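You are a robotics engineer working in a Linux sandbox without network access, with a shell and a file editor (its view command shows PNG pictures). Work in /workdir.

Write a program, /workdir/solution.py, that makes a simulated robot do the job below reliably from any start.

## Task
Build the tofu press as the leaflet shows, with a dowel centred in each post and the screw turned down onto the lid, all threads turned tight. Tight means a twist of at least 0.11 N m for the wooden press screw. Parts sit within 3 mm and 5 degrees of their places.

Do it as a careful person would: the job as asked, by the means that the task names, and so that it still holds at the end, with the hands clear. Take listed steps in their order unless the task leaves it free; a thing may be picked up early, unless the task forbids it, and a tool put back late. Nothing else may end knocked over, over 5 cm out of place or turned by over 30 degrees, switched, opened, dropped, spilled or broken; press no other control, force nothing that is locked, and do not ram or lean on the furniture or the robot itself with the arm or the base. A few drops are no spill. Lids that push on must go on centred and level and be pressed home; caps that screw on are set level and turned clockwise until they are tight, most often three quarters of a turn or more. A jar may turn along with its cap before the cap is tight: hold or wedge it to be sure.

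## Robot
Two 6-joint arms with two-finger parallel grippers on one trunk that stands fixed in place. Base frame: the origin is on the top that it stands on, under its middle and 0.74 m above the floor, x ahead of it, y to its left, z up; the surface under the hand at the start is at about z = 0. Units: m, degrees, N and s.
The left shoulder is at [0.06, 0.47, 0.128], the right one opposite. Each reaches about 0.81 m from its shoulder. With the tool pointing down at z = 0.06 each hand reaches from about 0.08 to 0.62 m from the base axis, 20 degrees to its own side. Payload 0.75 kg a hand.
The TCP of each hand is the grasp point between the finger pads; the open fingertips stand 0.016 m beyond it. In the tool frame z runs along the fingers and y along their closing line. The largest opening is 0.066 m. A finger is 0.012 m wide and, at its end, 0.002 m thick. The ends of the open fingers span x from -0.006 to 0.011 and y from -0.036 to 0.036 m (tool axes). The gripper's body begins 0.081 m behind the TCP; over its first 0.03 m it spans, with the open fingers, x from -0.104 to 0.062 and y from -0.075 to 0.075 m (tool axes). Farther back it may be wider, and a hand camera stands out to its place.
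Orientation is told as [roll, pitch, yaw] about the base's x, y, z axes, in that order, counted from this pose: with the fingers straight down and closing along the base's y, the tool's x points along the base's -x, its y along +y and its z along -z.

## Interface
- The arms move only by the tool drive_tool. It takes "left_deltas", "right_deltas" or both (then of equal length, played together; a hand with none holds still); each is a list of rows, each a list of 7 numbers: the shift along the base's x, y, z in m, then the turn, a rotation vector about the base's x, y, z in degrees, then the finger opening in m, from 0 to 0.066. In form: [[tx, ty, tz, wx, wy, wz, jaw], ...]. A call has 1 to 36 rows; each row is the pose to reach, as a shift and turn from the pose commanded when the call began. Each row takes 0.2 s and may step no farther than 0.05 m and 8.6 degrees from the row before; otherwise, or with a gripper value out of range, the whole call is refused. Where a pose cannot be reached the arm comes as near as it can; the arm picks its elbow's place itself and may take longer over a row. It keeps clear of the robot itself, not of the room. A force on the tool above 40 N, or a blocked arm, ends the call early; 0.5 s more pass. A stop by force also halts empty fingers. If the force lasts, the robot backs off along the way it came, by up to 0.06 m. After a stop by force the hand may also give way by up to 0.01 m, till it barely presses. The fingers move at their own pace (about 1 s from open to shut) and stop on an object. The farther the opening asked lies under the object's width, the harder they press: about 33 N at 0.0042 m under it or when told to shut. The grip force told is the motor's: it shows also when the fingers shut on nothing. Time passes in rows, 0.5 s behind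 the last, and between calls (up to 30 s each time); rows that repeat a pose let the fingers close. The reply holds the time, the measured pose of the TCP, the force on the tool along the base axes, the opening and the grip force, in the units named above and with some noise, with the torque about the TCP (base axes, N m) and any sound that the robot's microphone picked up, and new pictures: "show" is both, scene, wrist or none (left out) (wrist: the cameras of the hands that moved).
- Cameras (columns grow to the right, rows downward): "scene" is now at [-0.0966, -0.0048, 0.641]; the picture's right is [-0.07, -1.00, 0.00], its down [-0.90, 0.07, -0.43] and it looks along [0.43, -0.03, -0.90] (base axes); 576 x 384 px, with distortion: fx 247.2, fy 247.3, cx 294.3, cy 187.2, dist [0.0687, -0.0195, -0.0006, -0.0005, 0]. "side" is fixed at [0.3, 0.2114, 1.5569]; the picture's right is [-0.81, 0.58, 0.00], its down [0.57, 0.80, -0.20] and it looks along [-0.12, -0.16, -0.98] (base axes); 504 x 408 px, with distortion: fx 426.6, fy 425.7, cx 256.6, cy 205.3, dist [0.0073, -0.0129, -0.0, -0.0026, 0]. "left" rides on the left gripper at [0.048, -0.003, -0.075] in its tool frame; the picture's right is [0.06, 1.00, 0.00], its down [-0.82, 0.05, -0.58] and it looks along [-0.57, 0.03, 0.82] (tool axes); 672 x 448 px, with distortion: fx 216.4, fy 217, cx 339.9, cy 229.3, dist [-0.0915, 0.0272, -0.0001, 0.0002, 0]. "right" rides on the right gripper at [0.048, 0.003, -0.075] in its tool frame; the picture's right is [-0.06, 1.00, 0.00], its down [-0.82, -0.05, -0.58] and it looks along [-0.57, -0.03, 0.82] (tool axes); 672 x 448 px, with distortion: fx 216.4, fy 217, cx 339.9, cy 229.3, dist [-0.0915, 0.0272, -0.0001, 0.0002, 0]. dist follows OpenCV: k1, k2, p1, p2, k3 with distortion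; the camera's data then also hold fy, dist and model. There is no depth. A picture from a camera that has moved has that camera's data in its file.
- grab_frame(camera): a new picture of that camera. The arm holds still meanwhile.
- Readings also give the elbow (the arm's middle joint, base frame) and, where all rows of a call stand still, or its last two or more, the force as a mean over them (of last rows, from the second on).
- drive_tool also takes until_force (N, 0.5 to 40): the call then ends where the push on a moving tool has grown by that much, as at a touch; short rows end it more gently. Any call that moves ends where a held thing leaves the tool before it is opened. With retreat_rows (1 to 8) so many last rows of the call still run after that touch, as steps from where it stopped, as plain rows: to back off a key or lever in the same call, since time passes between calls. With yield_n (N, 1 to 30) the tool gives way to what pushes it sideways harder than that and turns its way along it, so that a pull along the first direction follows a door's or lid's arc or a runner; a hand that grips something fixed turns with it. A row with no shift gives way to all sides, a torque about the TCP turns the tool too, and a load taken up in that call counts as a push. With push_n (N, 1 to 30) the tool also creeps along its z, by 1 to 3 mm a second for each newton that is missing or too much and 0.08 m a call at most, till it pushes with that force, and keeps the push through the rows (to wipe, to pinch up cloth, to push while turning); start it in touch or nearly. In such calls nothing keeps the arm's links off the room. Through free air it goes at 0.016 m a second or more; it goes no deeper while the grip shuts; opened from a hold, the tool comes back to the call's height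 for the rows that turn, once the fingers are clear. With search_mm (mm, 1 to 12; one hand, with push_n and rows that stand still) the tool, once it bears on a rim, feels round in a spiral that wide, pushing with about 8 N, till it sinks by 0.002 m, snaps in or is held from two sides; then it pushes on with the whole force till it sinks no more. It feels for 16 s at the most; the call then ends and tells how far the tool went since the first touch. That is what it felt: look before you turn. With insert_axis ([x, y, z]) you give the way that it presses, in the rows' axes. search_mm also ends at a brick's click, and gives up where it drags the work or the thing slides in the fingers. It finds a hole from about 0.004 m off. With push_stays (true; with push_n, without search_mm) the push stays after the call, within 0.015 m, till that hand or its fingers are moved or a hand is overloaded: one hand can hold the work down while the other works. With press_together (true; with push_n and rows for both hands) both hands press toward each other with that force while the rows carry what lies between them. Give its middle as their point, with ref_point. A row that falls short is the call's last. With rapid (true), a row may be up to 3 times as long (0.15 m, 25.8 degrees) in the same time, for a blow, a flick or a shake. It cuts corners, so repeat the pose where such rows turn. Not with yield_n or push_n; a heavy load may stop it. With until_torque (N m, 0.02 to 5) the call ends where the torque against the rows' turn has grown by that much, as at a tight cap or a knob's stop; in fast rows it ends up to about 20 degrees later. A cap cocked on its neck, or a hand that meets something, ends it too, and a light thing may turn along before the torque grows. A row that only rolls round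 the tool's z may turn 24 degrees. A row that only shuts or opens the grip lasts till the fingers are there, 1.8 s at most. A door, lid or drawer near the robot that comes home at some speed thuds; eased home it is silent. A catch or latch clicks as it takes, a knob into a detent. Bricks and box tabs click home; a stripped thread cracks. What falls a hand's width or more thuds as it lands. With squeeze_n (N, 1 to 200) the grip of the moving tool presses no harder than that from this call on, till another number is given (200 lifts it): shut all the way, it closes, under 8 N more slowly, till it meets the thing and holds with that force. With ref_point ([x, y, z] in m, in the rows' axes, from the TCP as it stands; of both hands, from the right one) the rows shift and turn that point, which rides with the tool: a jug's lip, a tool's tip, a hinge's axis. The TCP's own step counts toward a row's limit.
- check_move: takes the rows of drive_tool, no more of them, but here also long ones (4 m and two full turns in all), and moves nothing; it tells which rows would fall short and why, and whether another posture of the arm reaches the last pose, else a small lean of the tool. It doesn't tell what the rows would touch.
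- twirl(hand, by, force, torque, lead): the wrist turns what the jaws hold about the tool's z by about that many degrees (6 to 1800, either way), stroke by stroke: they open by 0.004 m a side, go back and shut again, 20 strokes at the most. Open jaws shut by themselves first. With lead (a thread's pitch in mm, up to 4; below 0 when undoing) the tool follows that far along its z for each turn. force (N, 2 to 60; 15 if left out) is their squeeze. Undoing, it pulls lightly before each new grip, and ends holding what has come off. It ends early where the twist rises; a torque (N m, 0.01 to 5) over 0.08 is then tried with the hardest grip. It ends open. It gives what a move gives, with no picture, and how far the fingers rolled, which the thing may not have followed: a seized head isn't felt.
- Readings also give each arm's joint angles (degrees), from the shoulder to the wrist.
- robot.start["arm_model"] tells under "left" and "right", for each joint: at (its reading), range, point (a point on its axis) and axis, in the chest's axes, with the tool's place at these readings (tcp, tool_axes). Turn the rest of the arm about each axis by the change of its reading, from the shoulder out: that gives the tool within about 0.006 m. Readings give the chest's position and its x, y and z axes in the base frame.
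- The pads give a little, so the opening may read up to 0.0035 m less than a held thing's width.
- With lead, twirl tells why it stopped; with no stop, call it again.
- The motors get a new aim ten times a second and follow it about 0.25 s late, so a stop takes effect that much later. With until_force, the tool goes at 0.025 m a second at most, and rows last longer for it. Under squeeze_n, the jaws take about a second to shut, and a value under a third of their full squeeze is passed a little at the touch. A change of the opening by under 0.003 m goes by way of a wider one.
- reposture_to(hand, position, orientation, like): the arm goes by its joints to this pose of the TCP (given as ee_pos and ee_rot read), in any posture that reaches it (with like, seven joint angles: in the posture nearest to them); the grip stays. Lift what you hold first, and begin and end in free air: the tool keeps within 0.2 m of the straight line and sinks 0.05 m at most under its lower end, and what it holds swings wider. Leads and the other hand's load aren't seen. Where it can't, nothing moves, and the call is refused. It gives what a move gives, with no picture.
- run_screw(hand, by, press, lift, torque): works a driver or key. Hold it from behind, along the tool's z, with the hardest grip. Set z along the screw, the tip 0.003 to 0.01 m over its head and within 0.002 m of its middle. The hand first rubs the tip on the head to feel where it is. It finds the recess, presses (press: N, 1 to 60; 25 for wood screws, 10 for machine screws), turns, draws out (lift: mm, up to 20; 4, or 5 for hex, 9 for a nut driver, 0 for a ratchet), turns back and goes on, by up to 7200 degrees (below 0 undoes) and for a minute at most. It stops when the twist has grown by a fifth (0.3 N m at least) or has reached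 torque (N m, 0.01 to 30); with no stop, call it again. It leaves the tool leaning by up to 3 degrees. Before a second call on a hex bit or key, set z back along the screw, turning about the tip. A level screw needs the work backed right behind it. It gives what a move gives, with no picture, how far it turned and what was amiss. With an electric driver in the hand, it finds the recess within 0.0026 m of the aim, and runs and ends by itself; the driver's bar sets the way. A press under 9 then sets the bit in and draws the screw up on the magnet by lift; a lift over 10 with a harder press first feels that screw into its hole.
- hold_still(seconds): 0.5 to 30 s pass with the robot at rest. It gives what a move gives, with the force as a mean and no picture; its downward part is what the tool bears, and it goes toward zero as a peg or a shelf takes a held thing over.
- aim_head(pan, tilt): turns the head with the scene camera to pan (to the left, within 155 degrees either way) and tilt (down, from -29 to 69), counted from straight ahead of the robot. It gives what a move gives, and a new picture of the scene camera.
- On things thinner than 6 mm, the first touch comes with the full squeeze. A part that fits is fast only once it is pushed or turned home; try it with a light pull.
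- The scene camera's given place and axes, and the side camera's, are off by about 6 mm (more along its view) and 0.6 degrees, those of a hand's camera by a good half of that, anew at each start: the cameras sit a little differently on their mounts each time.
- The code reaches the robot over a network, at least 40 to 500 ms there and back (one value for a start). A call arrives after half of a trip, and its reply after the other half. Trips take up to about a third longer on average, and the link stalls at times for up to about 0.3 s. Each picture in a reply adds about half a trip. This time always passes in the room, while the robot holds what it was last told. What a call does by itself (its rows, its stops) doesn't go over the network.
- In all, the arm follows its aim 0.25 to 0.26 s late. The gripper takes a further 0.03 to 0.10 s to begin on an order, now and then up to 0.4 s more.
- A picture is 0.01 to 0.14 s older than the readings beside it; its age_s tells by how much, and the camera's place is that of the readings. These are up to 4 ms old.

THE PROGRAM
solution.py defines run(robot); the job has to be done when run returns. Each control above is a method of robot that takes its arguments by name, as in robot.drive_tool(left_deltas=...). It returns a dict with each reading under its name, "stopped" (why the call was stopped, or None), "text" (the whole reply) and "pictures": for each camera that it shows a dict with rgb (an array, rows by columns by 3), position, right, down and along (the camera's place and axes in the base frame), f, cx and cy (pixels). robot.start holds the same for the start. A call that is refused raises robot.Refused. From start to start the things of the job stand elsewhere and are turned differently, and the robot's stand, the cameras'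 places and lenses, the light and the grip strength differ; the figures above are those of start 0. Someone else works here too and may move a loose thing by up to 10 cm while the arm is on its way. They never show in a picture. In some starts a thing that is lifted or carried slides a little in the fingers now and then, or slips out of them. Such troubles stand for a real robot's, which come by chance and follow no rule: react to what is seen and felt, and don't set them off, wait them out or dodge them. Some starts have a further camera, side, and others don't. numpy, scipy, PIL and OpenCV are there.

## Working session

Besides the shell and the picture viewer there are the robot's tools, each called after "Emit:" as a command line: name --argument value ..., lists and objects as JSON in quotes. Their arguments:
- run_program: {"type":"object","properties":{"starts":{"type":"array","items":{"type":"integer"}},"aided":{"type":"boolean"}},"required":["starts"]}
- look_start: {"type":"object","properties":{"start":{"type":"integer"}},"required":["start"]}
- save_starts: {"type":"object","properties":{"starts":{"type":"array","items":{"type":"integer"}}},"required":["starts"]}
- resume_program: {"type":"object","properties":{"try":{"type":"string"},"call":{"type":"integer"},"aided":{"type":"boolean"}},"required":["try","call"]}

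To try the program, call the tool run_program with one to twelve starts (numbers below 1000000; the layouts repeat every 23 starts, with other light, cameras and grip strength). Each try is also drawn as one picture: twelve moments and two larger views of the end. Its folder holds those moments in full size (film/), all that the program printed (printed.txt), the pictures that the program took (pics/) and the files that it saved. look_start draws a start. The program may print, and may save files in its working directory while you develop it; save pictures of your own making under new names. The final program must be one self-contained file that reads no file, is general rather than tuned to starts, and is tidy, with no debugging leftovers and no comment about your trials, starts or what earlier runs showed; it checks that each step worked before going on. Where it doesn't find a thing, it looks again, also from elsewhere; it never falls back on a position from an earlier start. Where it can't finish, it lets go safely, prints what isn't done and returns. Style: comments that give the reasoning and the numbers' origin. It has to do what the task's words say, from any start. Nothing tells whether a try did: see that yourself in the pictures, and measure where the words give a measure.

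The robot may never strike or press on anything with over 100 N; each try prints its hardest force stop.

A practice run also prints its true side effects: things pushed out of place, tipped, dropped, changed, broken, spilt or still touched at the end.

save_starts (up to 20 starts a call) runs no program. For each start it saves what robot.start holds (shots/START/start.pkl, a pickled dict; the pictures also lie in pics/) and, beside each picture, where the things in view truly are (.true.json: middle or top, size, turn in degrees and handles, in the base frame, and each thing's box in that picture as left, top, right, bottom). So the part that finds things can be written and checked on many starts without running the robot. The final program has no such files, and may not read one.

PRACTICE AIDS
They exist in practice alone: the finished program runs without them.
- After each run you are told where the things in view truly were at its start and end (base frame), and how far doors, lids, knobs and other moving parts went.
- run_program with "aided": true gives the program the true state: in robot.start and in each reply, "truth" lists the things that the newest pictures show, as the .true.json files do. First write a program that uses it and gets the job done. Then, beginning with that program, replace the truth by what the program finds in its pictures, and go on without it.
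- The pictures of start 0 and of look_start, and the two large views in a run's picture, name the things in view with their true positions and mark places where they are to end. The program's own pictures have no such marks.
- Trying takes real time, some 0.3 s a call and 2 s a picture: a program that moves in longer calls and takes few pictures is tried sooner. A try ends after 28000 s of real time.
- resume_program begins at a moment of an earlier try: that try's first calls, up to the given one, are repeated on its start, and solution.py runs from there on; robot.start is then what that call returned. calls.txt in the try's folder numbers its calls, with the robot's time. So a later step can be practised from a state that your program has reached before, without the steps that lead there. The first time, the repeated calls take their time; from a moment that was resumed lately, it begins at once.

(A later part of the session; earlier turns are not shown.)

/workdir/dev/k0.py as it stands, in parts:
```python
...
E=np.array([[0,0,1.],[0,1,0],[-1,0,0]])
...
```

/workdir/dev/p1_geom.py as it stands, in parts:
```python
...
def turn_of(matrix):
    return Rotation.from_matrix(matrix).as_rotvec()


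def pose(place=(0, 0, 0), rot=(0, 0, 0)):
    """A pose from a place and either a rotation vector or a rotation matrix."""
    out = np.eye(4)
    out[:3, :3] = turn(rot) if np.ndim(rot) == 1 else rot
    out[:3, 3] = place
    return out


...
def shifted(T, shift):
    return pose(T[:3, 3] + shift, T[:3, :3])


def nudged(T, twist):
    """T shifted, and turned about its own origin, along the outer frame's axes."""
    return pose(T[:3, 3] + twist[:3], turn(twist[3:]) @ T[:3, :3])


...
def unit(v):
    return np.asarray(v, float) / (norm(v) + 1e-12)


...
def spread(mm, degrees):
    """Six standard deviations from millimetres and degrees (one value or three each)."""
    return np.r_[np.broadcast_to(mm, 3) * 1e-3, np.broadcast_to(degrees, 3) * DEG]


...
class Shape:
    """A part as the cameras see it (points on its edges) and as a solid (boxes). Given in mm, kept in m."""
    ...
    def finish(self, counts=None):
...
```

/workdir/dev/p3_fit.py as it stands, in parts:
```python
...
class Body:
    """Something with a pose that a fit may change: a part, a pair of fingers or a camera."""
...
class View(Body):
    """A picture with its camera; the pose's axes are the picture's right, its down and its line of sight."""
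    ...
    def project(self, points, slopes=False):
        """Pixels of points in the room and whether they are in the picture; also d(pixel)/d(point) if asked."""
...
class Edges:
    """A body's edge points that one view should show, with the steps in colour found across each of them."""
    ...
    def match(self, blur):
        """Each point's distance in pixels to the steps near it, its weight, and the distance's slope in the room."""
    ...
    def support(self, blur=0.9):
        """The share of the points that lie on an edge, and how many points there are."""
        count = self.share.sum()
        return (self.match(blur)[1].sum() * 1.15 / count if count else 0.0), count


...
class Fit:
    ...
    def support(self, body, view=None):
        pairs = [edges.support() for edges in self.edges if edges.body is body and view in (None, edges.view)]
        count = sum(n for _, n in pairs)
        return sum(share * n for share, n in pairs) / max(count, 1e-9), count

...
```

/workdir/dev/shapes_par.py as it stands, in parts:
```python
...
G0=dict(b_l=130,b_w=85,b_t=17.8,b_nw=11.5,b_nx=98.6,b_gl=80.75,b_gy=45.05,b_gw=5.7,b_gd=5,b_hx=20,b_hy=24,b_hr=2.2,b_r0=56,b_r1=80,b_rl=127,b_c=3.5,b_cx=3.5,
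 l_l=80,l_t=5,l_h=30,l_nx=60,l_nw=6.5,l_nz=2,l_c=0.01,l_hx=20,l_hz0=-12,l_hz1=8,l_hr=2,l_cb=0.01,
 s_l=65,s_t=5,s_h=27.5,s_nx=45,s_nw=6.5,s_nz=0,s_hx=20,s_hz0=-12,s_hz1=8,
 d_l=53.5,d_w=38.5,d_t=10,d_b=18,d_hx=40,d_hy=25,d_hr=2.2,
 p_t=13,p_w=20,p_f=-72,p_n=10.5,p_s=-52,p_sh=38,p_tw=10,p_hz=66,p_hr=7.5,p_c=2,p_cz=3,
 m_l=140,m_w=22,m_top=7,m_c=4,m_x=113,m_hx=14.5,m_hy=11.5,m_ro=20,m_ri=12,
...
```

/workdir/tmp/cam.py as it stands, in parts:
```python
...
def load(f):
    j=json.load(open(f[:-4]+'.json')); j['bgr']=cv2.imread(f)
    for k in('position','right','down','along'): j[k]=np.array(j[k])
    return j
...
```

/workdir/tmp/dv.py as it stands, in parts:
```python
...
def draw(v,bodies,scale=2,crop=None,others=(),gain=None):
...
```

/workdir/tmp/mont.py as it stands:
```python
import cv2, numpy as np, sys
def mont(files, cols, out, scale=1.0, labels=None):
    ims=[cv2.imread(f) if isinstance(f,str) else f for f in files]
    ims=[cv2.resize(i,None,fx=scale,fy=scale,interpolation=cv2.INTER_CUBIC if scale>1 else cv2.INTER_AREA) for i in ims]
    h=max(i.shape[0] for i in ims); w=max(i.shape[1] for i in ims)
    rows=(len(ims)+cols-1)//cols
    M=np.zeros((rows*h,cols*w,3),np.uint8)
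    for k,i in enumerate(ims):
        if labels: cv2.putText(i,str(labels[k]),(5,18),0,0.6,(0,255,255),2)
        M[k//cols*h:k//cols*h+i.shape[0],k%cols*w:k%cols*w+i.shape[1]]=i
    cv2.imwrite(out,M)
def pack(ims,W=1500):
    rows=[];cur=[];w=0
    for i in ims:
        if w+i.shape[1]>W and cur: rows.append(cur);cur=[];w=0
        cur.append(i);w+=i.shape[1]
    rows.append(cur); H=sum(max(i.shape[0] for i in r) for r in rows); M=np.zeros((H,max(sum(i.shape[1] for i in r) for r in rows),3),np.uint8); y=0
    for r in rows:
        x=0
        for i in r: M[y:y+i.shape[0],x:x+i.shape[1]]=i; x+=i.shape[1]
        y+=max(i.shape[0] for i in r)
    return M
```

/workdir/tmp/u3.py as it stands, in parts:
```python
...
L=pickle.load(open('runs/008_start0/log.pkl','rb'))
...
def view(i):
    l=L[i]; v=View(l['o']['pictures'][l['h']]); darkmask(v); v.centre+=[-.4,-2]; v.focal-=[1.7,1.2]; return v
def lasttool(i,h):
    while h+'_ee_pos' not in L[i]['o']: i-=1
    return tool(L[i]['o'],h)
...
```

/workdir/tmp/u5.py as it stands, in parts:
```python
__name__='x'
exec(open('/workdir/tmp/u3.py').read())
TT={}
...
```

View /workdir/tmp/a.png

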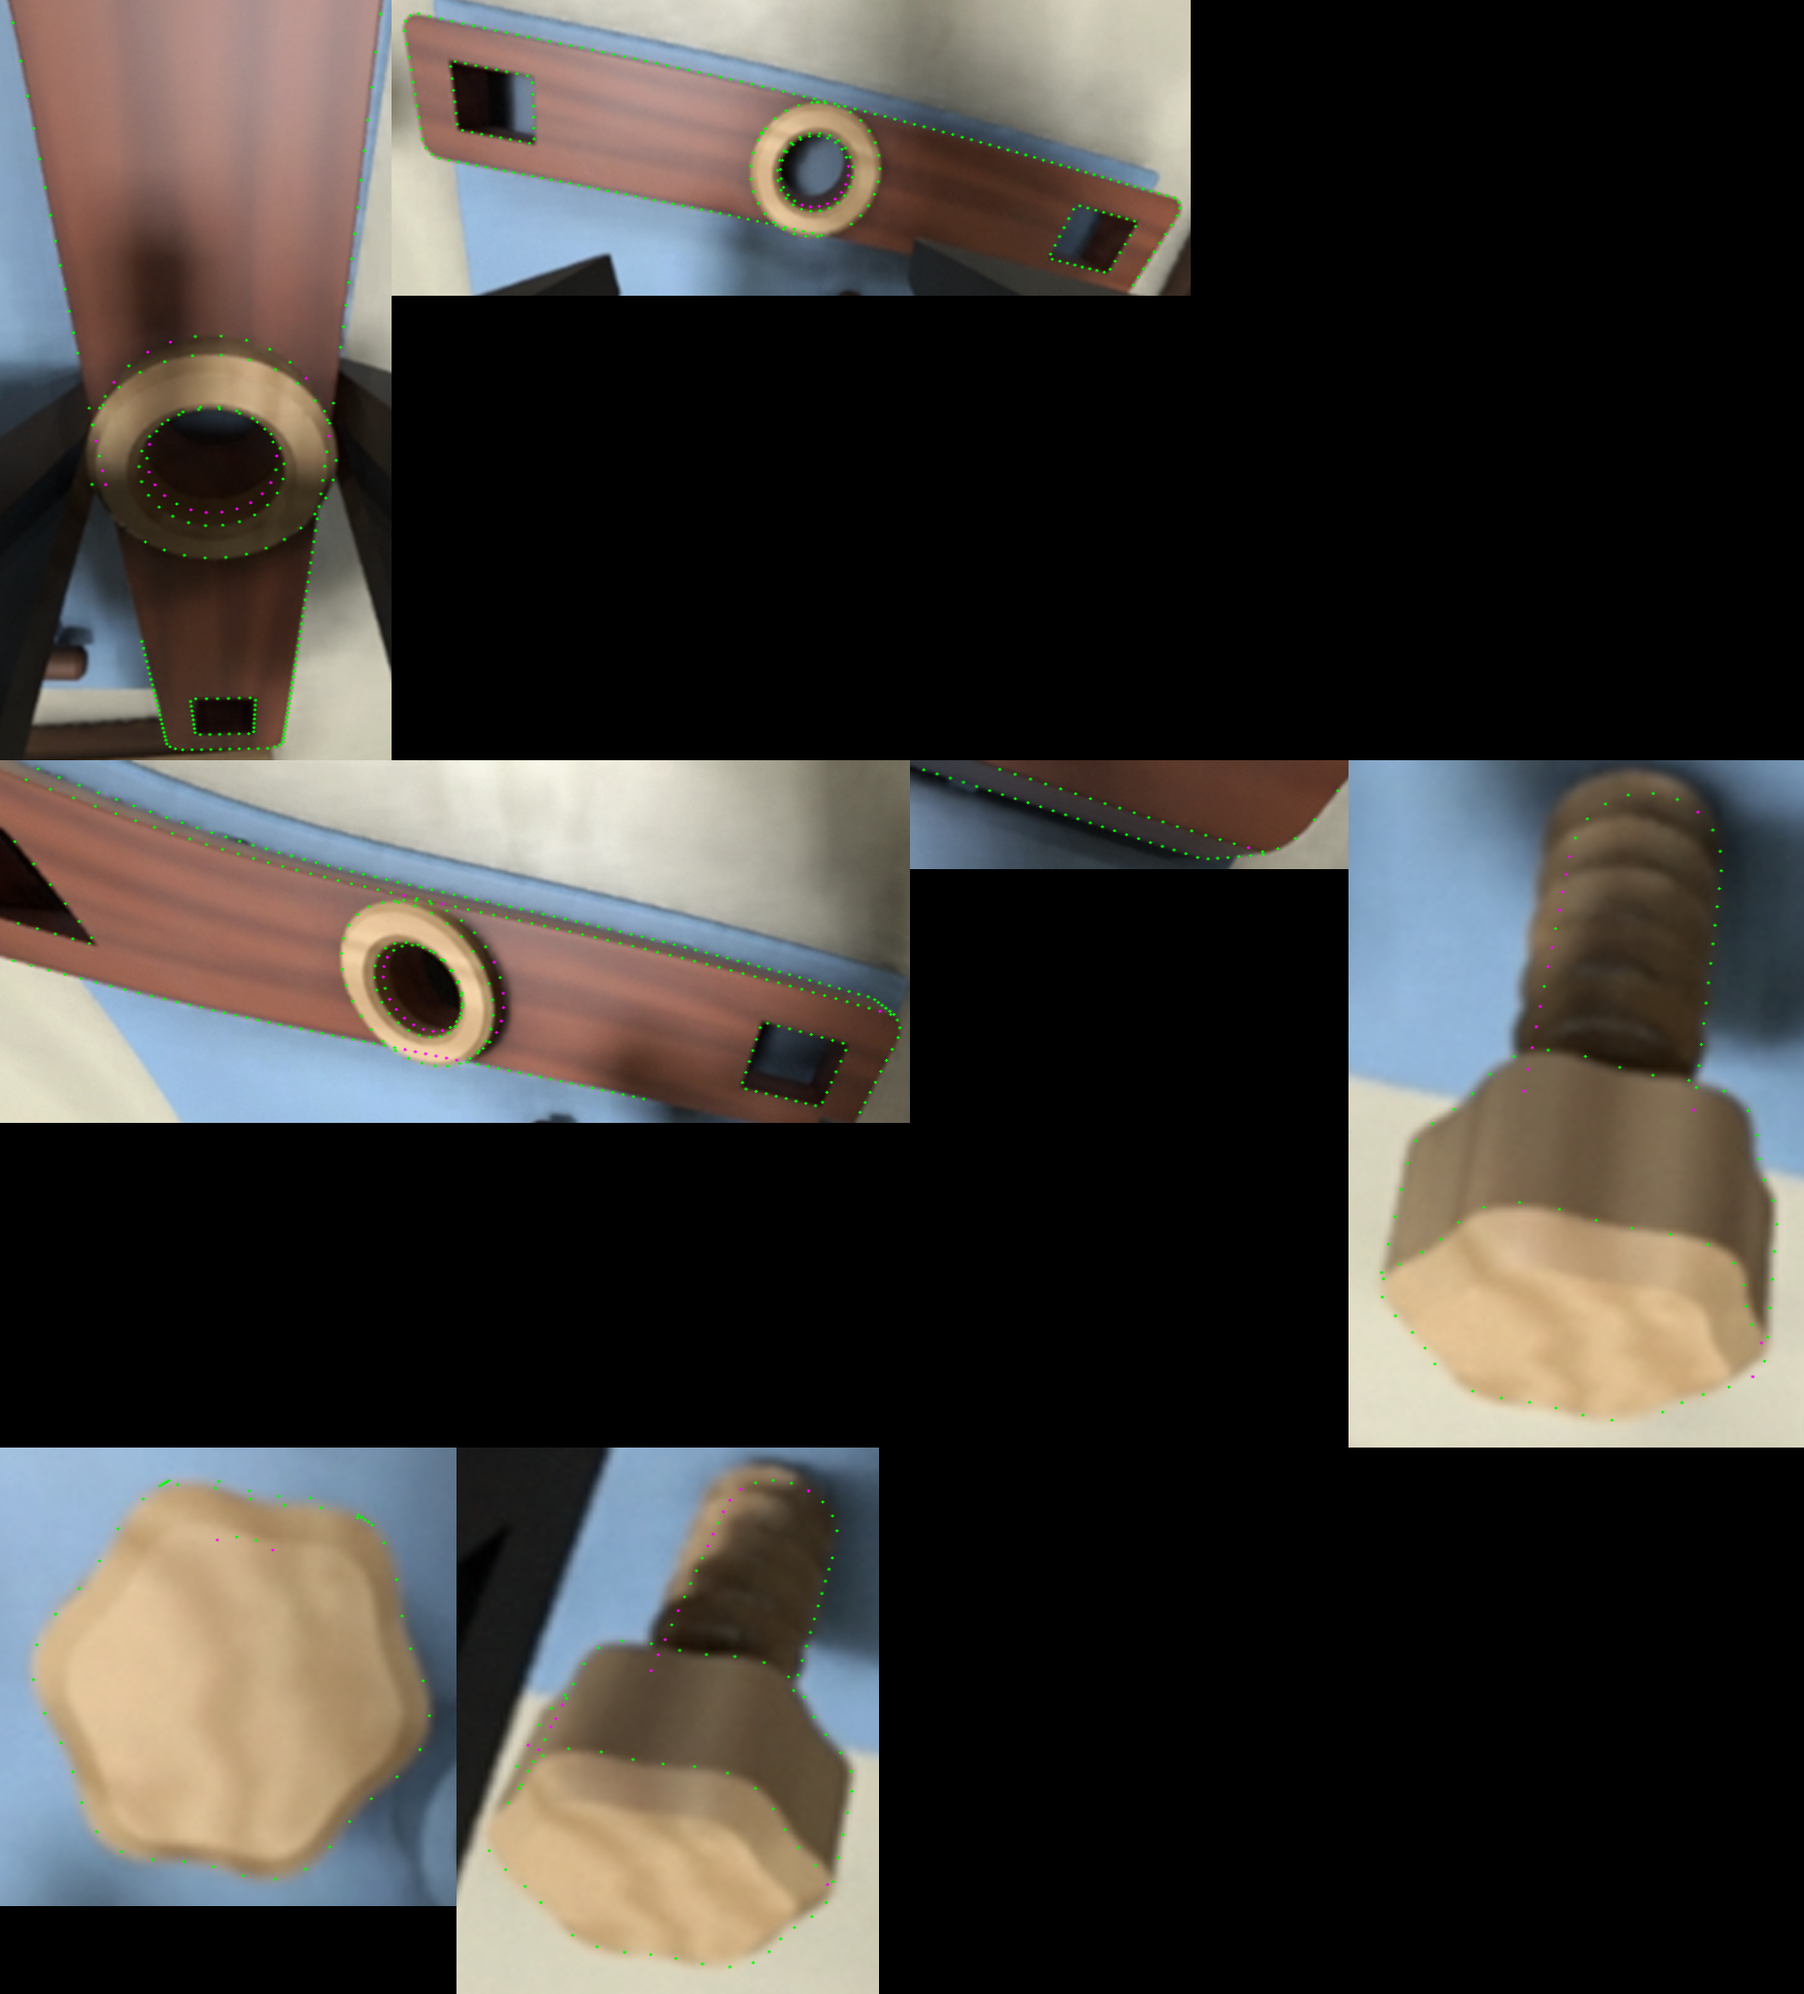

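```bash
cd /workdir && cat >> dev/shapes_par.py <<'E'
G0.update(m_top=7,m_c=3.7,m_x=112.2,m_hx=13.8,m_hy=10.75,m_ro=21.8,m_ri=12.3,m_rc=15,m_rz=12.3,k_s=11.6,k_c=3,k_r=22,k_ri=19.4)
E
cat > tmp/u6.py <<'E'
__name__='x'
exec(open('/workdir/tmp/u3.py').read())
g=lambda m:(255*np.clip(m/110.,0,1)**0.8).astype(np.uint8)
ims=[]
for i in (3,5):
    m=L[i]['o']['pictures']['right']['rgb'][...,::-1]
    ims.append(cv2.resize(g(m[160:448,40:640]),None,fx=3,fy=3,interpolation=cv2.INTER_CUBIC))
    for u in range(40,640,20): cv2.putText(ims[-1],str(u),((u-40)*3,12),0,0.4,(0,0,255))
    for u in range(160,448,20): cv2.putText(ims[-1],str(u),(0,(u-160)*3+4),0,0.4,(0,0,255))
cv2.imwrite('tmp/a.png',np.vstack(ims))
E
python3 tmp/u6.py
```

```text
(no output)
```

View /workdir/tmp/a.png

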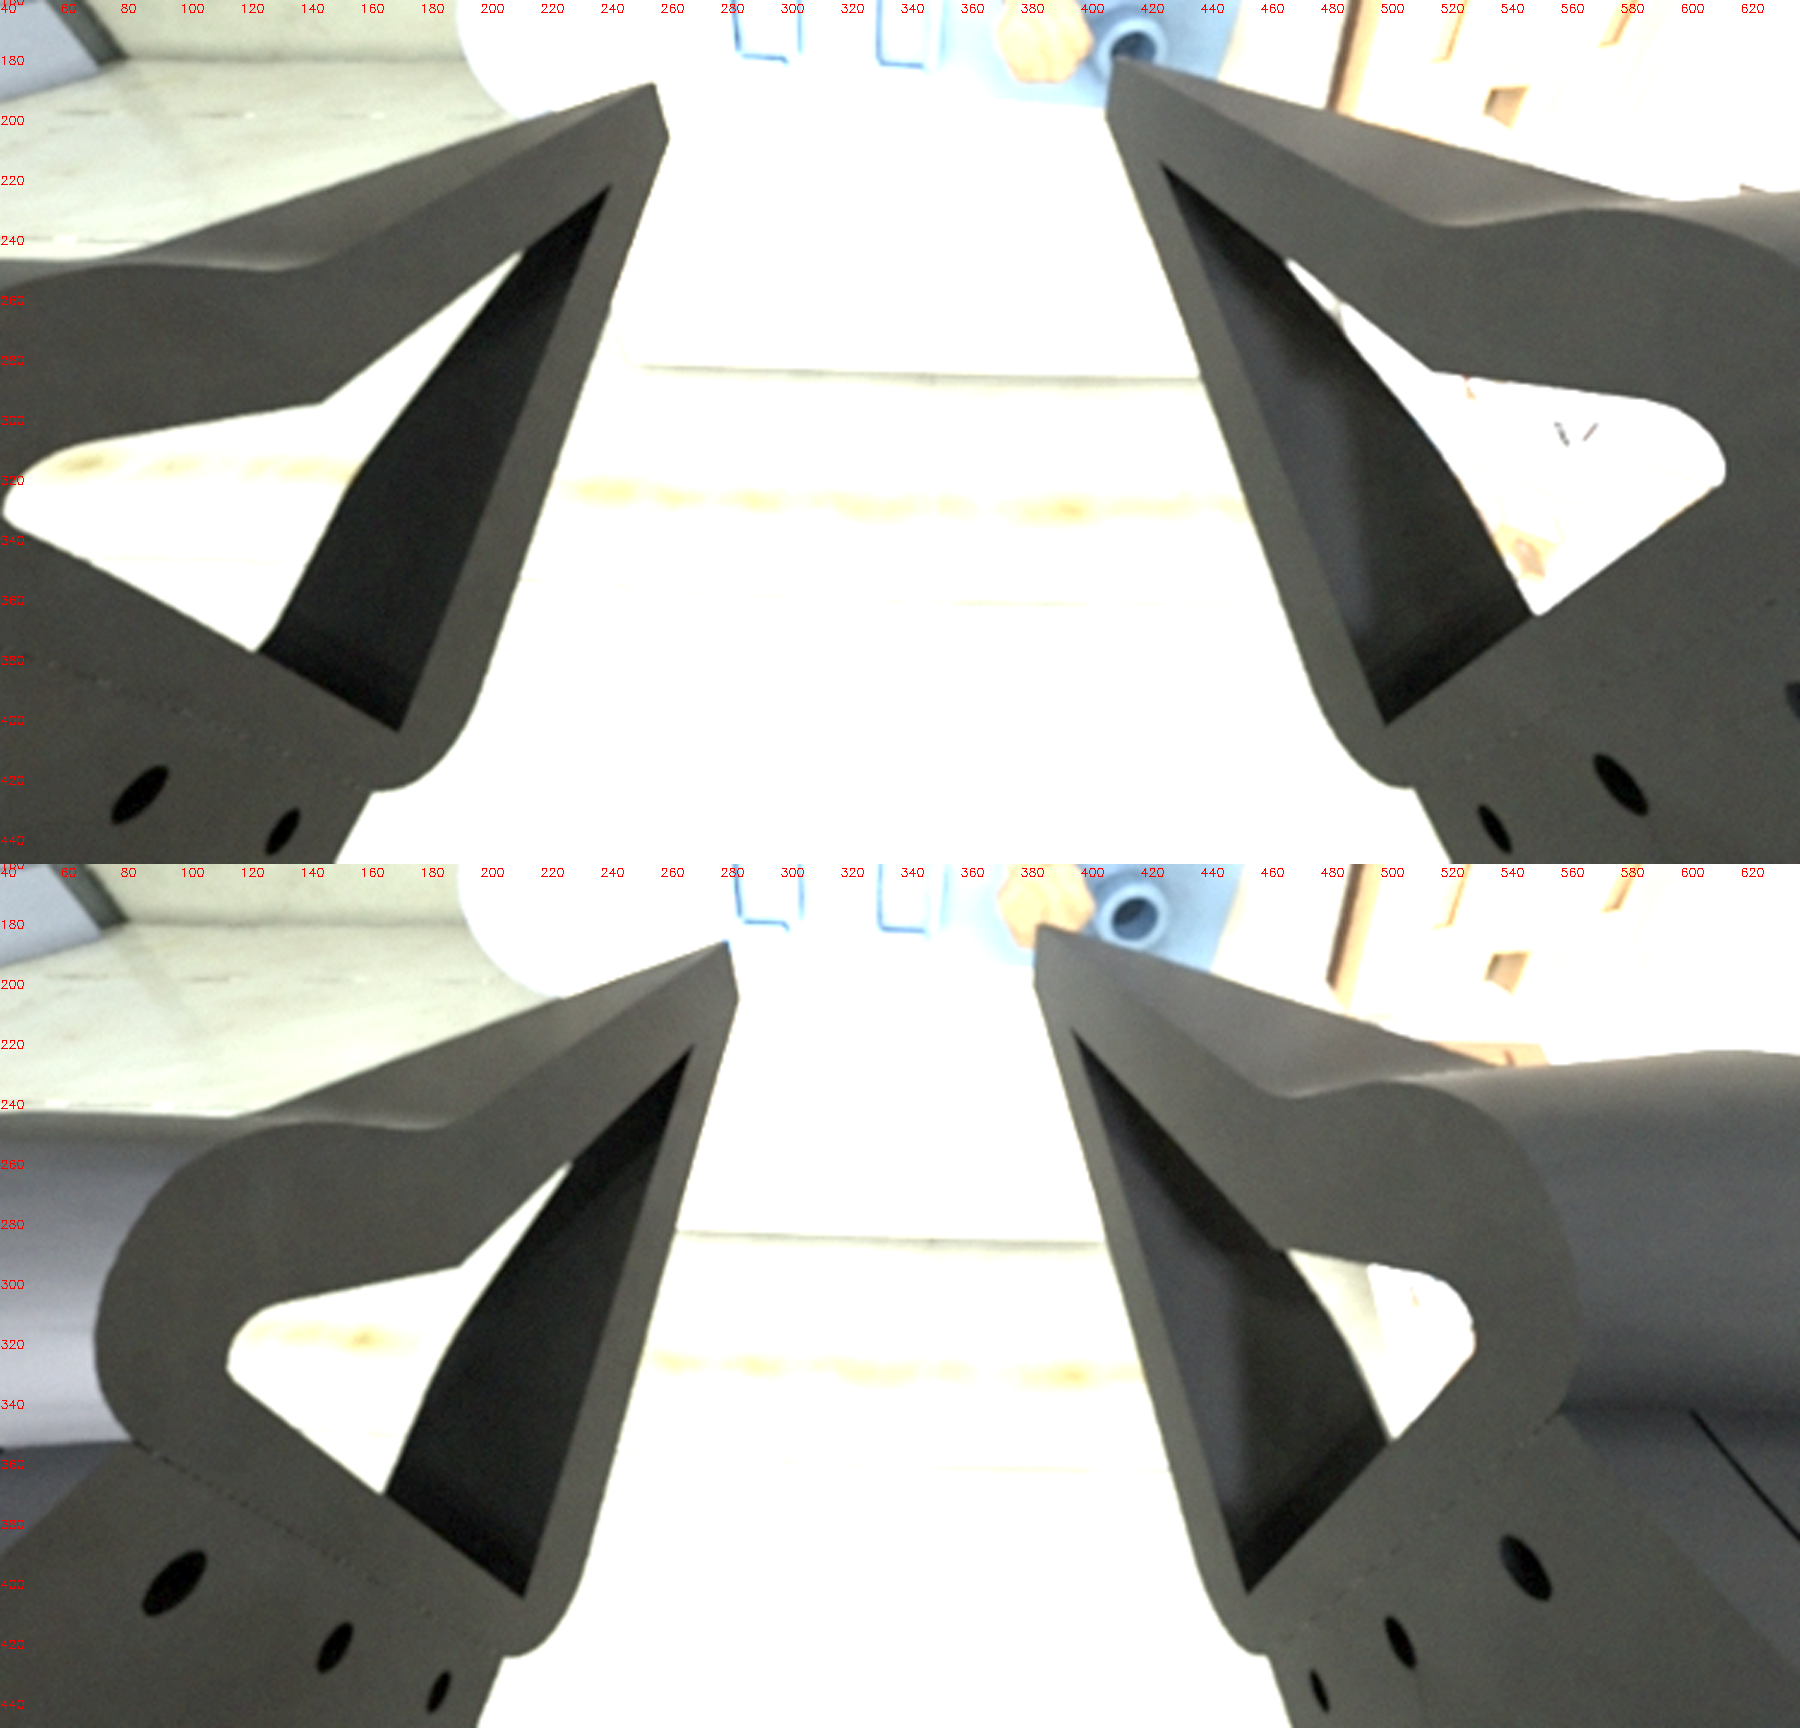

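```bash
cd /workdir
cat > tmp/u7.py <<'E'
__name__='x'
exec(open('/workdir/tmp/u3.py').read())
from scipy.optimize import least_squares
obs={3:dict(A=[(253.7,187.7),(408,178.5)],B=[(259,206),(404.3,199.3)],C=[(239.7,221),(423.3,213)],D=[(169.3,404),(497.7,402)],E=[(143.3,294),(513.3,283.5)],H=[(62,307.5),(585,293)],I=[(42,337),(607,323)],F=[(198,386),(473,388)],G=[(75,246),(585,225)]),
5:dict(A=[(278.5,185.5),(382.3,179.3)],B=[(282.3,205),(380.5,200.3)],C=[(267,219.5),(393,214.3)],D=[(210.7,405),(452,403.5)],E=[(189.3,294),(461,287.3)],H=[(127,307),(510,295.5)],I=[(114,334),(526,325)],F=[(232,386),(436,387)],G=[(122,243.5),(532,227)])}
for i in (3,5):
    v=view(i); T=lasttool(i,'right'); v.T=inv(T)@v.T; j=i
    while 'right_gripper_width' not in L[j]['o']: j-=1
    obs[i]=(v,L[j]['o']['right_gripper_width'],obs[i]); print(obs[i][1], v.T)
names='ABCDEHIFG'; M0=obs[3][0].T.copy()
def res(p):
    r=[p[:3]/0.003*.3,p[3:6]/0.006*.3]
    for v,w,o in obs.values():
        v.T=nudged(M0,p[:6])
        for k,n in enumerate(names):
            x,y,z=p[6+3*k:9+3*k]
            r.append((v.project(np.array([[x,-y-w/2,z],[x,y+w/2,z]]))[0]-o[n]).ravel()*(1 if n in 'ABCDE' else 0.3))
    return np.concatenate(r)
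s=least_squares(res,np.r_[np.zeros(6),np.tile([0,0,-0.01],len(names))]); print(s.x[:3]*1e3,s.x[3:6]/DEG,np.sqrt(np.mean(s.fun**2)))
for k,n in enumerate(names): print(n,s.x[6+3*k:9+3*k]*1e3)
E
python3 tmp/u7.py
```

```text
0.0661 [[-0.06 -0.82 -0.57  0.05]
 [ 1.   -0.05 -0.03  0.  ]
 [-0.   -0.58  0.82 -0.07]
 [ 0.    0.    0.    1.  ]]
0.044 [[-0.06 -0.82 -0.57  0.05]
 [ 1.   -0.05 -0.03  0.  ]
 [ 0.   -0.58  0.82 -0.07]
 [ 0.    0.    0.    1.  ]]
[ 0.   2.5 -0. ] [ 0.37 -0.   -0.24] 0.49131118539278706
A [12.86 -0.67  8.15]
B [ 4.43 -1.3   6.51]
C [ 6.6   1.07 -8.3 ]
D [-15.07   7.61 -59.06]
E [ 12.25   7.22 -46.14]
H [ 20.88   8.4  -55.2 ]
I [ 17.86  10.29 -58.18]
F [-24.16   7.96 -52.69]
G [ 22.47  21.79 -40.51]
```

```bash
cd /workdir && cat >> dev/shapes_par.py <<'E'
FP=dict(A=[12.86,-0.67,8.15],B=[4.43,-1.3,6.51],C=[6.6,1.07,-8.3],D=[-15.07,7.61,-59.06],E=[12.25,7.22,-46.14],H=[20.88,8.4,-55.2],I=[17.86,10.29,-58.18],F=[-24.16,7.96,-52.69],G=[22.47,21.79,-40.51])
def finger_shape(P,w):
    s=Shape()
    for k in(-1,1):
        Q={n:np.array([p[0],k*(p[1]+w/2),p[2]]) for n,p in P.items()}
        Q['c']=Q['C']*.5+Q['E']*.5; Q['d']=Q['D']*.6+Q['I']*.4; Q['g']=Q['A']*.2+Q['G']*.8
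        for a,b in ('AB','BF','cE','EH','Id','Ag'): s.lines.append((Q[a],Q[b],unit([0.5,-k*0.3,-.8]),-unit([0.5,-k*0.3,-.8]),False))
    s.box((0,1),(0,1),(0,1),0)
    return s
E
cat > tmp/u8.py <<'E'
exec(open('/workdir/tmp/dv.py').read())
R0=np.diag([-1.,1,-1])
def tool(o,h): return pose(o[h+'_ee_pos'],Rotation.from_euler('xyz',o[h+'_ee_rot'],degrees=True).as_matrix()@R0)
Shape.SPACING=1.2
res={'left':[],'right':[]};ims=[]
for st in range(40):
    s=pickle.load(open(f'shots/{st}/start.pkl','rb'))
    for h in res:
        v=View(s['pictures'][h]); v.centre+=[-.4,-2]; v.focal-=[1.7,1.2]; v.T=inv(tool(s,h))@v.T; M=v.T.copy()
        b=Body(np.eye(4),finger_shape(FP,s[h+'_gripper_width']*1e3).finish()); best=None
        for d in [(0,0,0),(-3,0,0),(3,0,0),(0,3,0),(0,-3,0),(4,0,-6),(-3,0,4)]:
            v.T=shifted(M,np.array(d)*1e-3); f=Fit([v],[b],[Tie(v,None,M,spread(5,0.5))],reaches=(24,12,6,3,2)); sp=f.support(b)[0]
            if best is None or sp>best[0]+0.005: best=(sp,v.T.copy())
        v.T=best[1]; g=gap(v.T,M); res[h].append(np.r_[g[:3]*1e3,g[3:]/DEG,best[0]])
        if st in(1,2): ims.append(draw(v,[b],1.4))
        if st<6: print(st,h,res[h][-1],M[:3,3]*1e3,s['pictures'][h]['f'],s['pictures'][h]['cy'])
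for h in res: r=np.array(res[h]); print(h,r.mean(0),r.std(0),r[:,6].min())
cv2.imwrite('tmp/a.png',pack(ims,1900))
E
python3 tmp/u8.py
```

```text
0 left [ 3.43 -0.85 -3.97  0.14  0.09 -0.02  0.92] [ 47.98  -3.04 -75.64] 216.4 229.3
0 right [ 0.65  2.66  0.66  0.62 -0.44 -0.    0.85] [ 47.77   3.42 -74.56] 216.4 229.3
1 left [ 3.   -2.08 -7.35  0.23  0.24 -0.37  0.89] [ 47.91  -3.22 -76.07] 216.4 229.3
1 right [ 4.23  0.58 -4.96  0.21 -0.28  0.5   0.91] [ 48.36   3.31 -74.55] 216.4 229.3
2 left [ 0.06 -3.58  3.23 -0.18 -0.03 -0.54  0.84] [ 48.22  -2.72 -75.74] 216.4 229.3
2 right [-0.16  1.16 -7.   -0.16 -0.09  0.34  0.94] [ 48.41   2.56 -74.5 ] 216.4 229.3
3 left [-0.31  0.56  1.73  0.17  0.44 -0.1   0.81] [ 47.98  -2.87 -75.74] 216.4 229.3
3 right [ 6.35  2.91 -7.18  0.03 -0.06  0.47  0.94] [ 47.9    2.12 -74.65] 216.4 229.3
4 left [ 4.5  -1.55 -0.77 -0.03  0.04 -0.42  0.89] [ 47.63  -2.9  -76.24] 216.4 229.3
4 right [ 7.5  -0.51 -7.89 -0.07 -0.54  0.24  0.93] [ 48.6    1.94 -74.46] 216.4 229.3
5 left [-0.83 -1.14 -1.05 -0.09 -0.11 -0.07  0.87] [ 48.06  -2.88 -76.52] 216.4 229.3
5 right [ 5.19  2.92 -4.72  0.23 -0.12  0.73  0.9 ] [ 47.74   2.33 -74.43] 216.4 229.3
left [ 2.41 -0.47 -2.09 -0.14 -0.15 -0.27  0.88] [2.61 2.5  3.42 0.3  0.36 0.31 0.05] 0.6773498593003524
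right [ 3.43  1.2  -3.39  0.05 -0.27  0.34  0.89] [2.92 2.19 3.06 0.21 0.31 0.24 0.04] 0.7847906118877551
```

View /workdir/tmp/a.png

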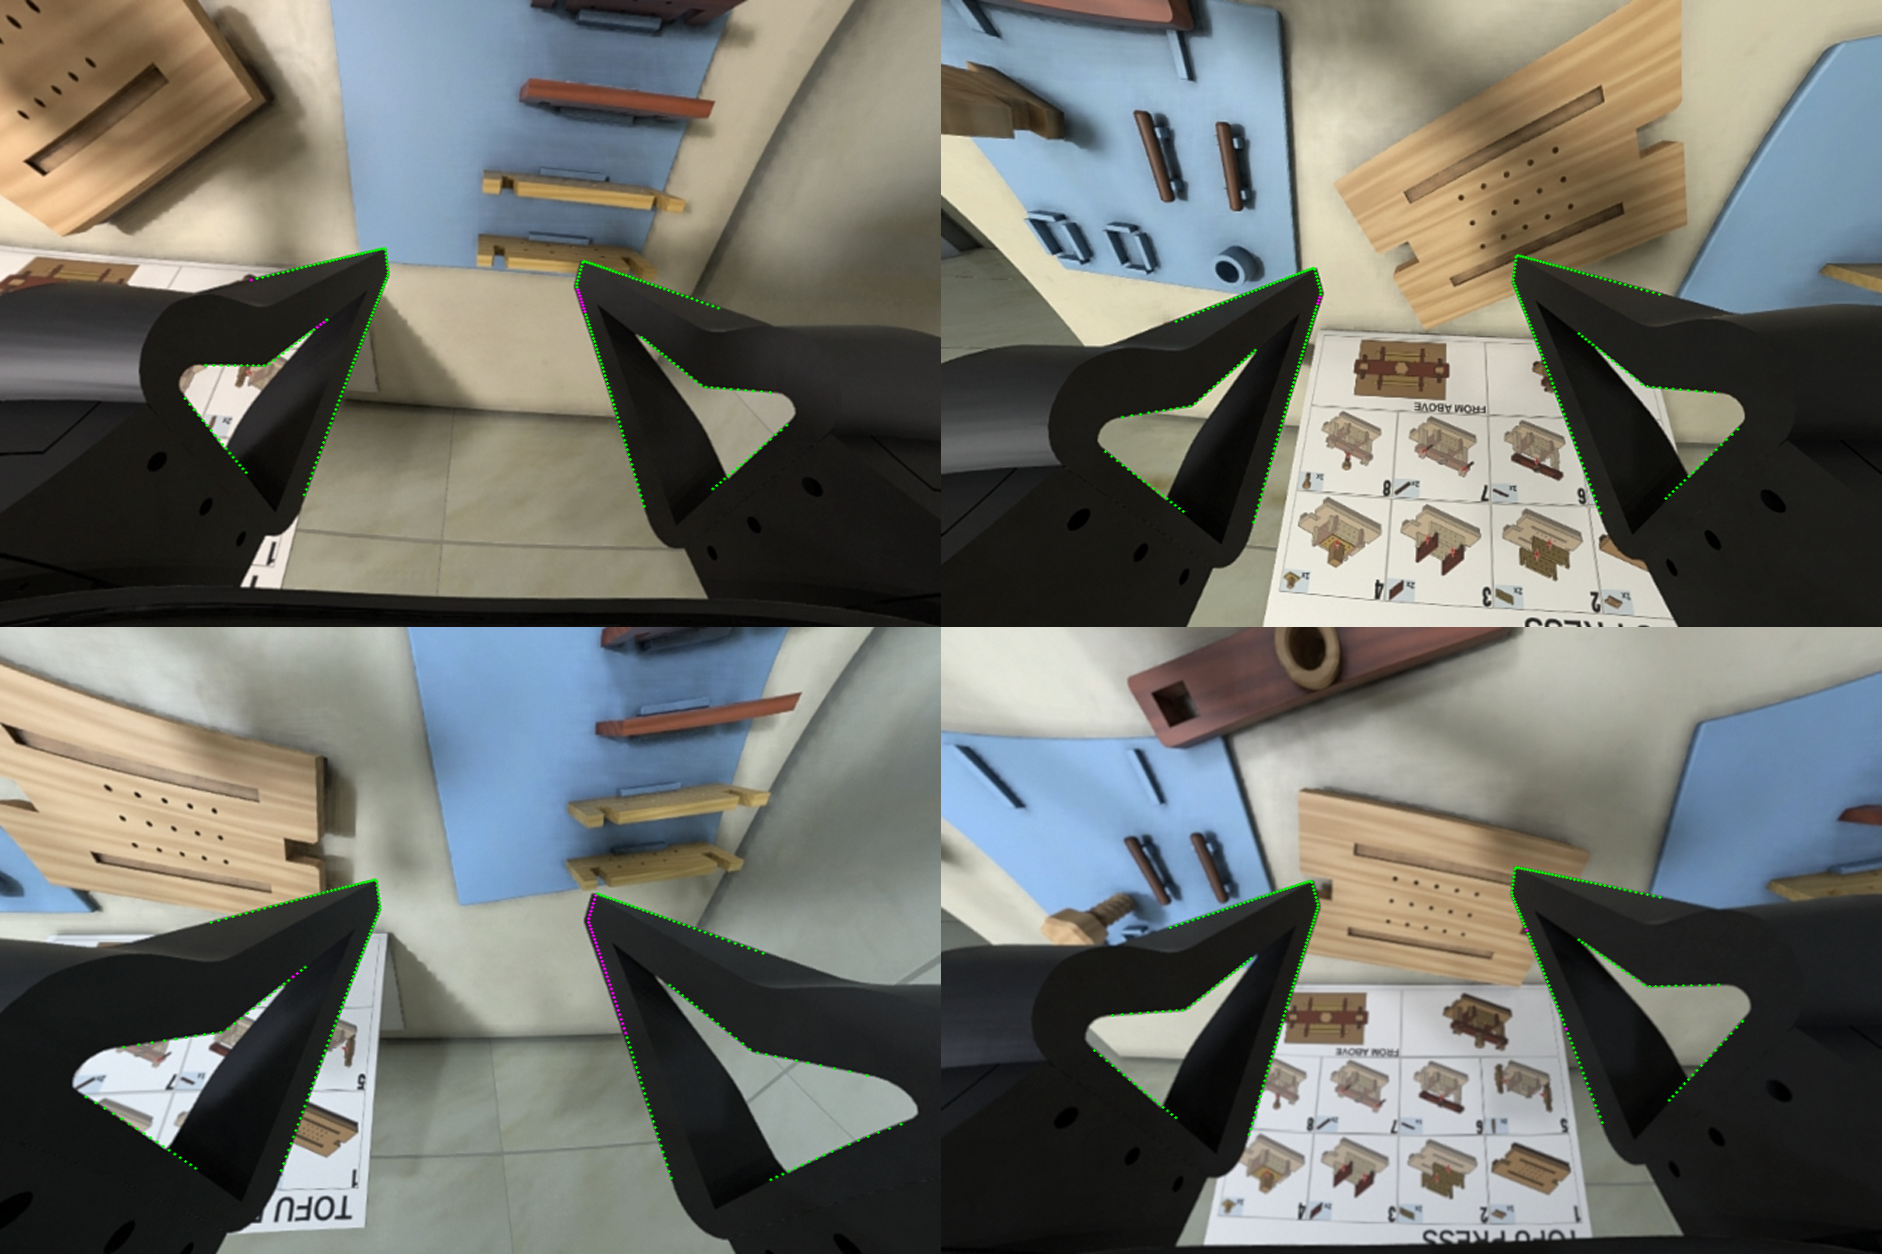

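```bash
cd /workdir && cat > tmp/u9.py <<'E'
__name__='x'
exec(open('/workdir/tmp/u3.py').read())
Shape.SPACING=1.2
groups=[]
def nominal(h):
    s=1 if h=='right' else -1; Ms=[]
    for i,l in enumerate(L):
        if h in l['o'].get('pictures',{}): Ms.append(inv(lasttool(i,h))@View(l['o']['pictures'][h]).T)
    M=pose(np.median([m[:3,3] for m in Ms],0),Rotation.from_matrix([m[:3,:3] for m in Ms]).mean().as_matrix()); print(h,M[:3,3]*1e3,turn_of(M[:3,:3])/DEG,np.std([m[:3,3] for m in Ms],0)*1e3);print(np.array2string(M,precision=4)); return M
NM={h:nominal(h) for h in('left','right')}
for st in range(40):
    s=pickle.load(open(f'shots/{st}/start.pkl','rb'))
    for h in NM:
        v=View(s['pictures'][h]); v.centre+=[-.4,-2]; v.focal-=[1.7,1.2]; groups.append(dict(h=h,T=NM[h].copy(),V=[(v,66.0)]))
g=dict(h='right',T=NM['right'].copy(),V=[])
for i in (3,5,7,9):
    v=view(i); v.hidden[:]=False; g['V'].append((v,L[i-1]['o']['right_gripper_width']*1e3))
print([w for v,w in g['V']])
groups.append(g)
P={k:np.array(v,float) for k,v in FP.items() if k in 'ABCDEHIFG'}
for k in P: P[k]+=[-3,0,2.7]
P0={k:v.copy() for k,v in P.items()}
cnt=finger_shape(P,66).finish().counts; keys=[(n,i) for n in P for i in range(3)]
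for g in groups:
    v,w=g['V'][0]; b=Body(np.eye(4),finger_shape(P,w).finish(cnt)); best=None; M=NM[g['h']]
    for d in [(0,0,0),(-3,0,0),(3,0,0),(0,3,0),(0,-3,0),(3,0,-4),(-3,0,4)]:
        v.T=shifted(M,np.array(d)*1e-3); f=Fit([v],[b],[Tie(v,None,M,spread(4,0.4))],reaches=(24,12,6,3)); sp=f.support(b)[0]
        if best is None or sp>best[0]+0.005: best=(sp,v.T.copy())
    g['T']=best[1]
for it,reach in enumerate((8,8,6,6,4,4,3,3,2,2,2,2)):
    sh0=finger_shape(P,66).finish(cnt); D=[]
    for n,i in keys:
        Q={k:x.copy() for k,x in P.items()}; Q[n][i]+=.01; D.append((finger_shape(Q,66).finish(cnt).points-sh0.points)/.01)
    D=np.array(D); H=np.eye(len(keys))/25; bb=np.array([(P0[n][i]-P[n][i])/25 for n,i in keys]); back=[];sup=[]
    for g in groups:
        W=np.diag(1/spread(3,0.33)**2); CC=W.copy(); cr=-W@gap(g['T'],NM[g['h']]); AC=0
        for v,w in g['V']:
            v.T=g['T']; b=Body(np.eye(4),finger_shape(P,w).finish(cnt)); e=Edges(v,b,[b],reach); r,wt,s,X_=e.match(max(.8,reach*.35)); sup.append(e.support()[0]); wt=wt*(0.3 if len(g['V'])==1 else 3)
            A=np.einsum('knj,nj->nk',D[:,e.index],s); C=-np.c_[s,np.cross(X_-v.T[:3,3],s)]
            CC+=C.T@(wt[:,None]*C); cr+=C.T@(wt*r); AC=AC+A.T@(wt[:,None]*C); H+=A.T@(wt[:,None]*A); bb+=A.T@(wt*r)
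        Ci=np.linalg.inv(CC); H-=AC@Ci@AC.T; bb-=AC@Ci@cr; back.append((Ci,cr,AC))
    d=np.linalg.solve(H,bb)
    for (n,i),x in zip(keys,d): P[n][i]+=x
    for g,(Ci,cr,AC) in zip(groups,back): g['T']=nudged(g['T'],Ci@(cr-AC.T@d))
    print(it,np.mean(sup),np.min(sup),sup[-4:])
print({k:list(np.round(v,2)) for k,v in P.items()})
for h in NM:
    r=np.array([gap(g['T'],NM[h])/spread(1,1) for g in groups if g['h']==h]); print(h,r.mean(0),r.std(0))
print(gap(groups[-1]['T'],NM['right'])/spread(1,1),gap(groups[1]['T'],NM['right'])/spread(1,1),gap(groups[0]['T'],NM['left'])/spread(1,1))
E
python3 tmp/u9.py | sed 's/np.float64//g'
```

```text
left [ 47.72  -2.89 -75.45] [-28.09 -26.41  83.67] [0.48 0.2  0.39]
[[ 0.0593 -0.817  -0.5736  0.0477]
 [ 0.9982  0.0481  0.0347 -0.0029]
 [-0.0007 -0.5747  0.8184 -0.0755]
 [ 0.      0.      0.      1.    ]]
right [ 47.9    3.37 -74.48] [-26.92 -28.55  90.18] [0.25 0.28 0.34]
[[-0.0595 -0.8162 -0.5747  0.0479]
 [ 0.9982 -0.0488 -0.034   0.0034]
 [-0.0003 -0.5757  0.8177 -0.0745]
 [ 0.      0.      0.      1.    ]]
[66.10000000000001, 44.0, 25.8, 12.1]
0 0.8831596184394398 0.4723952154560682 [(0.8679466442645111), (0.8393262105104432), (0.6351865782273155), (0.4723952154560682)]
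1 0.9713303832631992 0.697052519895662 [(0.98135447700221), (0.9871538155385162), (0.9553771979688357), (0.8940592431002395)]
2 0.9717330444809188 0.6797235298245258 [(0.9864517808337278), (0.9888516770097542), (0.985039817320335), (0.9685878354810533)]
3 0.9760805620247038 0.7018347140541341 [(0.990328414367761), (0.9910496039646595), (0.986467476702224), (0.9794337891817093)]
4 0.9770726718739302 0.7075483183934325 [(0.9909426577135318), (0.9908339446986919), (0.9863476516655142), (0.9833838469582685)]
5 0.9805582180002503 0.7243961753344152 [(0.992518596506638), (0.9916095898280791), (0.9855058172674537), (0.9875702378560743)]
6 0.9820163447009529 0.7331955348681917 [(0.9926717633475344), (0.9908855494960843), (0.9852839346502853), (0.9878026953920825)]
7 0.9834931345311458 0.7460362712054447 [(0.9928928993599084), (0.9906554911803227), (0.9852469740149189), (0.9878890617307639)]
8 0.9836183490777598 0.755636524379057 [(0.9929401829634222), (0.9905185454904143), (0.9849763589845293), (0.9862948541029746)]
9 0.983748986339603 0.7615999172863114 [(0.9929729535680045), (0.9908426667964967), (0.985037425323981), (0.9858463493803499)]
10 0.9839501650222595 0.7721660884207365 [(0.9929105994894248), (0.9908865158410303), (0.9847972119496166), (0.986055138288261)]
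11 0.9839693631343487 0.777979681808458 [(0.9929160331801288), (0.9908272024922619), (0.9849666607905653), (0.985928934425975)]
{'A': [(8.48), (0.3), (15.54)], 'B': [(-1.53), (0.05), (14.67)], 'C': [(3.1), (1.77), (-5.62)], 'D': [(-18.06), (7.07), (-56.54)], 'E': [(10.54), (6.06), (-44.21)], 'H': [(18.31), (6.98), (-52.25)], 'I': [(14.9), (7.48), (-56.32)], 'F': [(-25.06), (6.61), (-50.88)], 'G': [(18.57), (25.26), (-36.32)]}
left [-0.31  0.16  0.26  0.04 -0.01 -0.05] [2.49 2.04 3.49 0.21 0.21 0.15]
right [ 0.32  0.07 -0.34 -0.08  0.01  0.07] [2.78 1.91 3.11 0.19 0.18 0.19]
[-2.37  1.78  3.32  0.38 -0.27 -0.45] [-2.43  1.94  3.3   0.43 -0.24 -0.36] [ 0.59 -0.61 -1.07  0.22  0.15  0.1 ]
```

```bash
cd /workdir
cat > tmp/u10.py <<'E'
exec(open('/workdir/tmp/dv.py').read())
ims=[]
for st in range(40):
    j=json.load(open(f'shots/{st}/pics/000_scene.json')); print(st,np.round(j['position'],2),round(j['f']),end='; ')
for st in (1,2,3,4,5,7):
    m=cv2.imread(f'shots/{st}/pics/000_scene.png'); ims.append((255*(m/255.)**0.6).astype(np.uint8))
mont(ims,3,'tmp/a.png',1.1)
E
python3 tmp/u10.py
```

```text
0 [-0.1  -0.    0.64] 247; 1 [-0.64 -1.13  1.24] 518; 2 [-0.31 -0.76  1.26] 518; 3 [-0.32 -0.63  0.72] 518; 4 [-0.34 -0.93  1.48] 518; 5 [ 0.01 -0.78  0.7 ] 431; 6 [-0.56 -1.04  1.3 ] 518; 7 [ 0.43 -0.62  1.04] 308; 8 [-0.49  0.77  1.05] 518; 9 [-0.06 -0.55  1.  ] 374; 10 [-0.4  -0.63  0.69] 437; 11 [-0.01 -1.    1.15] 518; 12 [-0.75 -1.25  1.13] 518; 13 [-0.48 -0.74  0.96] 518; 14 [-0.55 -0.81  1.58] 518; 15 [-0.1  -0.65  0.83] 375; 16 [-0.43 -0.95  1.52] 518; 17 [-0.32 -0.49  0.86] 464; 18 [-0.52 -0.95  1.47] 518; 19 [-0.2  -1.02  0.94] 518; 20 [-0.07 -0.55  0.92] 432; 21 [-0.41 -0.82  1.58] 518; 22 [-0.09 -0.67  0.99] 384; 23 [-0.13 -0.87  1.19] 518; 24 [-0.42 -0.78  1.11]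 518; 25 [-0.18  0.61  0.97] 436; 26 [-0.01 -0.62  0.93] 360; 27 [-0.45 -0.83  1.48] 518; 28 [-0.23 -0.97  0.93] 518; 29 [-0.4  -1.03  1.41] 518; 30 [-0.41 -0.78  1.14] 518; 31 [-0.37 -0.99  0.88] 518; 32 [-0.24 -0.57  0.89] 445; 33 [-0.93 -0.96  1.13] 518; 34 [-0.42 -1.04  1.51] 518; 35 [-0.86 -1.58  1.53] 518; 36 [-0.57 -0.99  1.3 ] 518; 37 [-0.48 -0.83  1.04] 518; 38 [-0.12 -0.69  1.28] 518; 39 [-0.09 -0.7   0.84] 400; 
```

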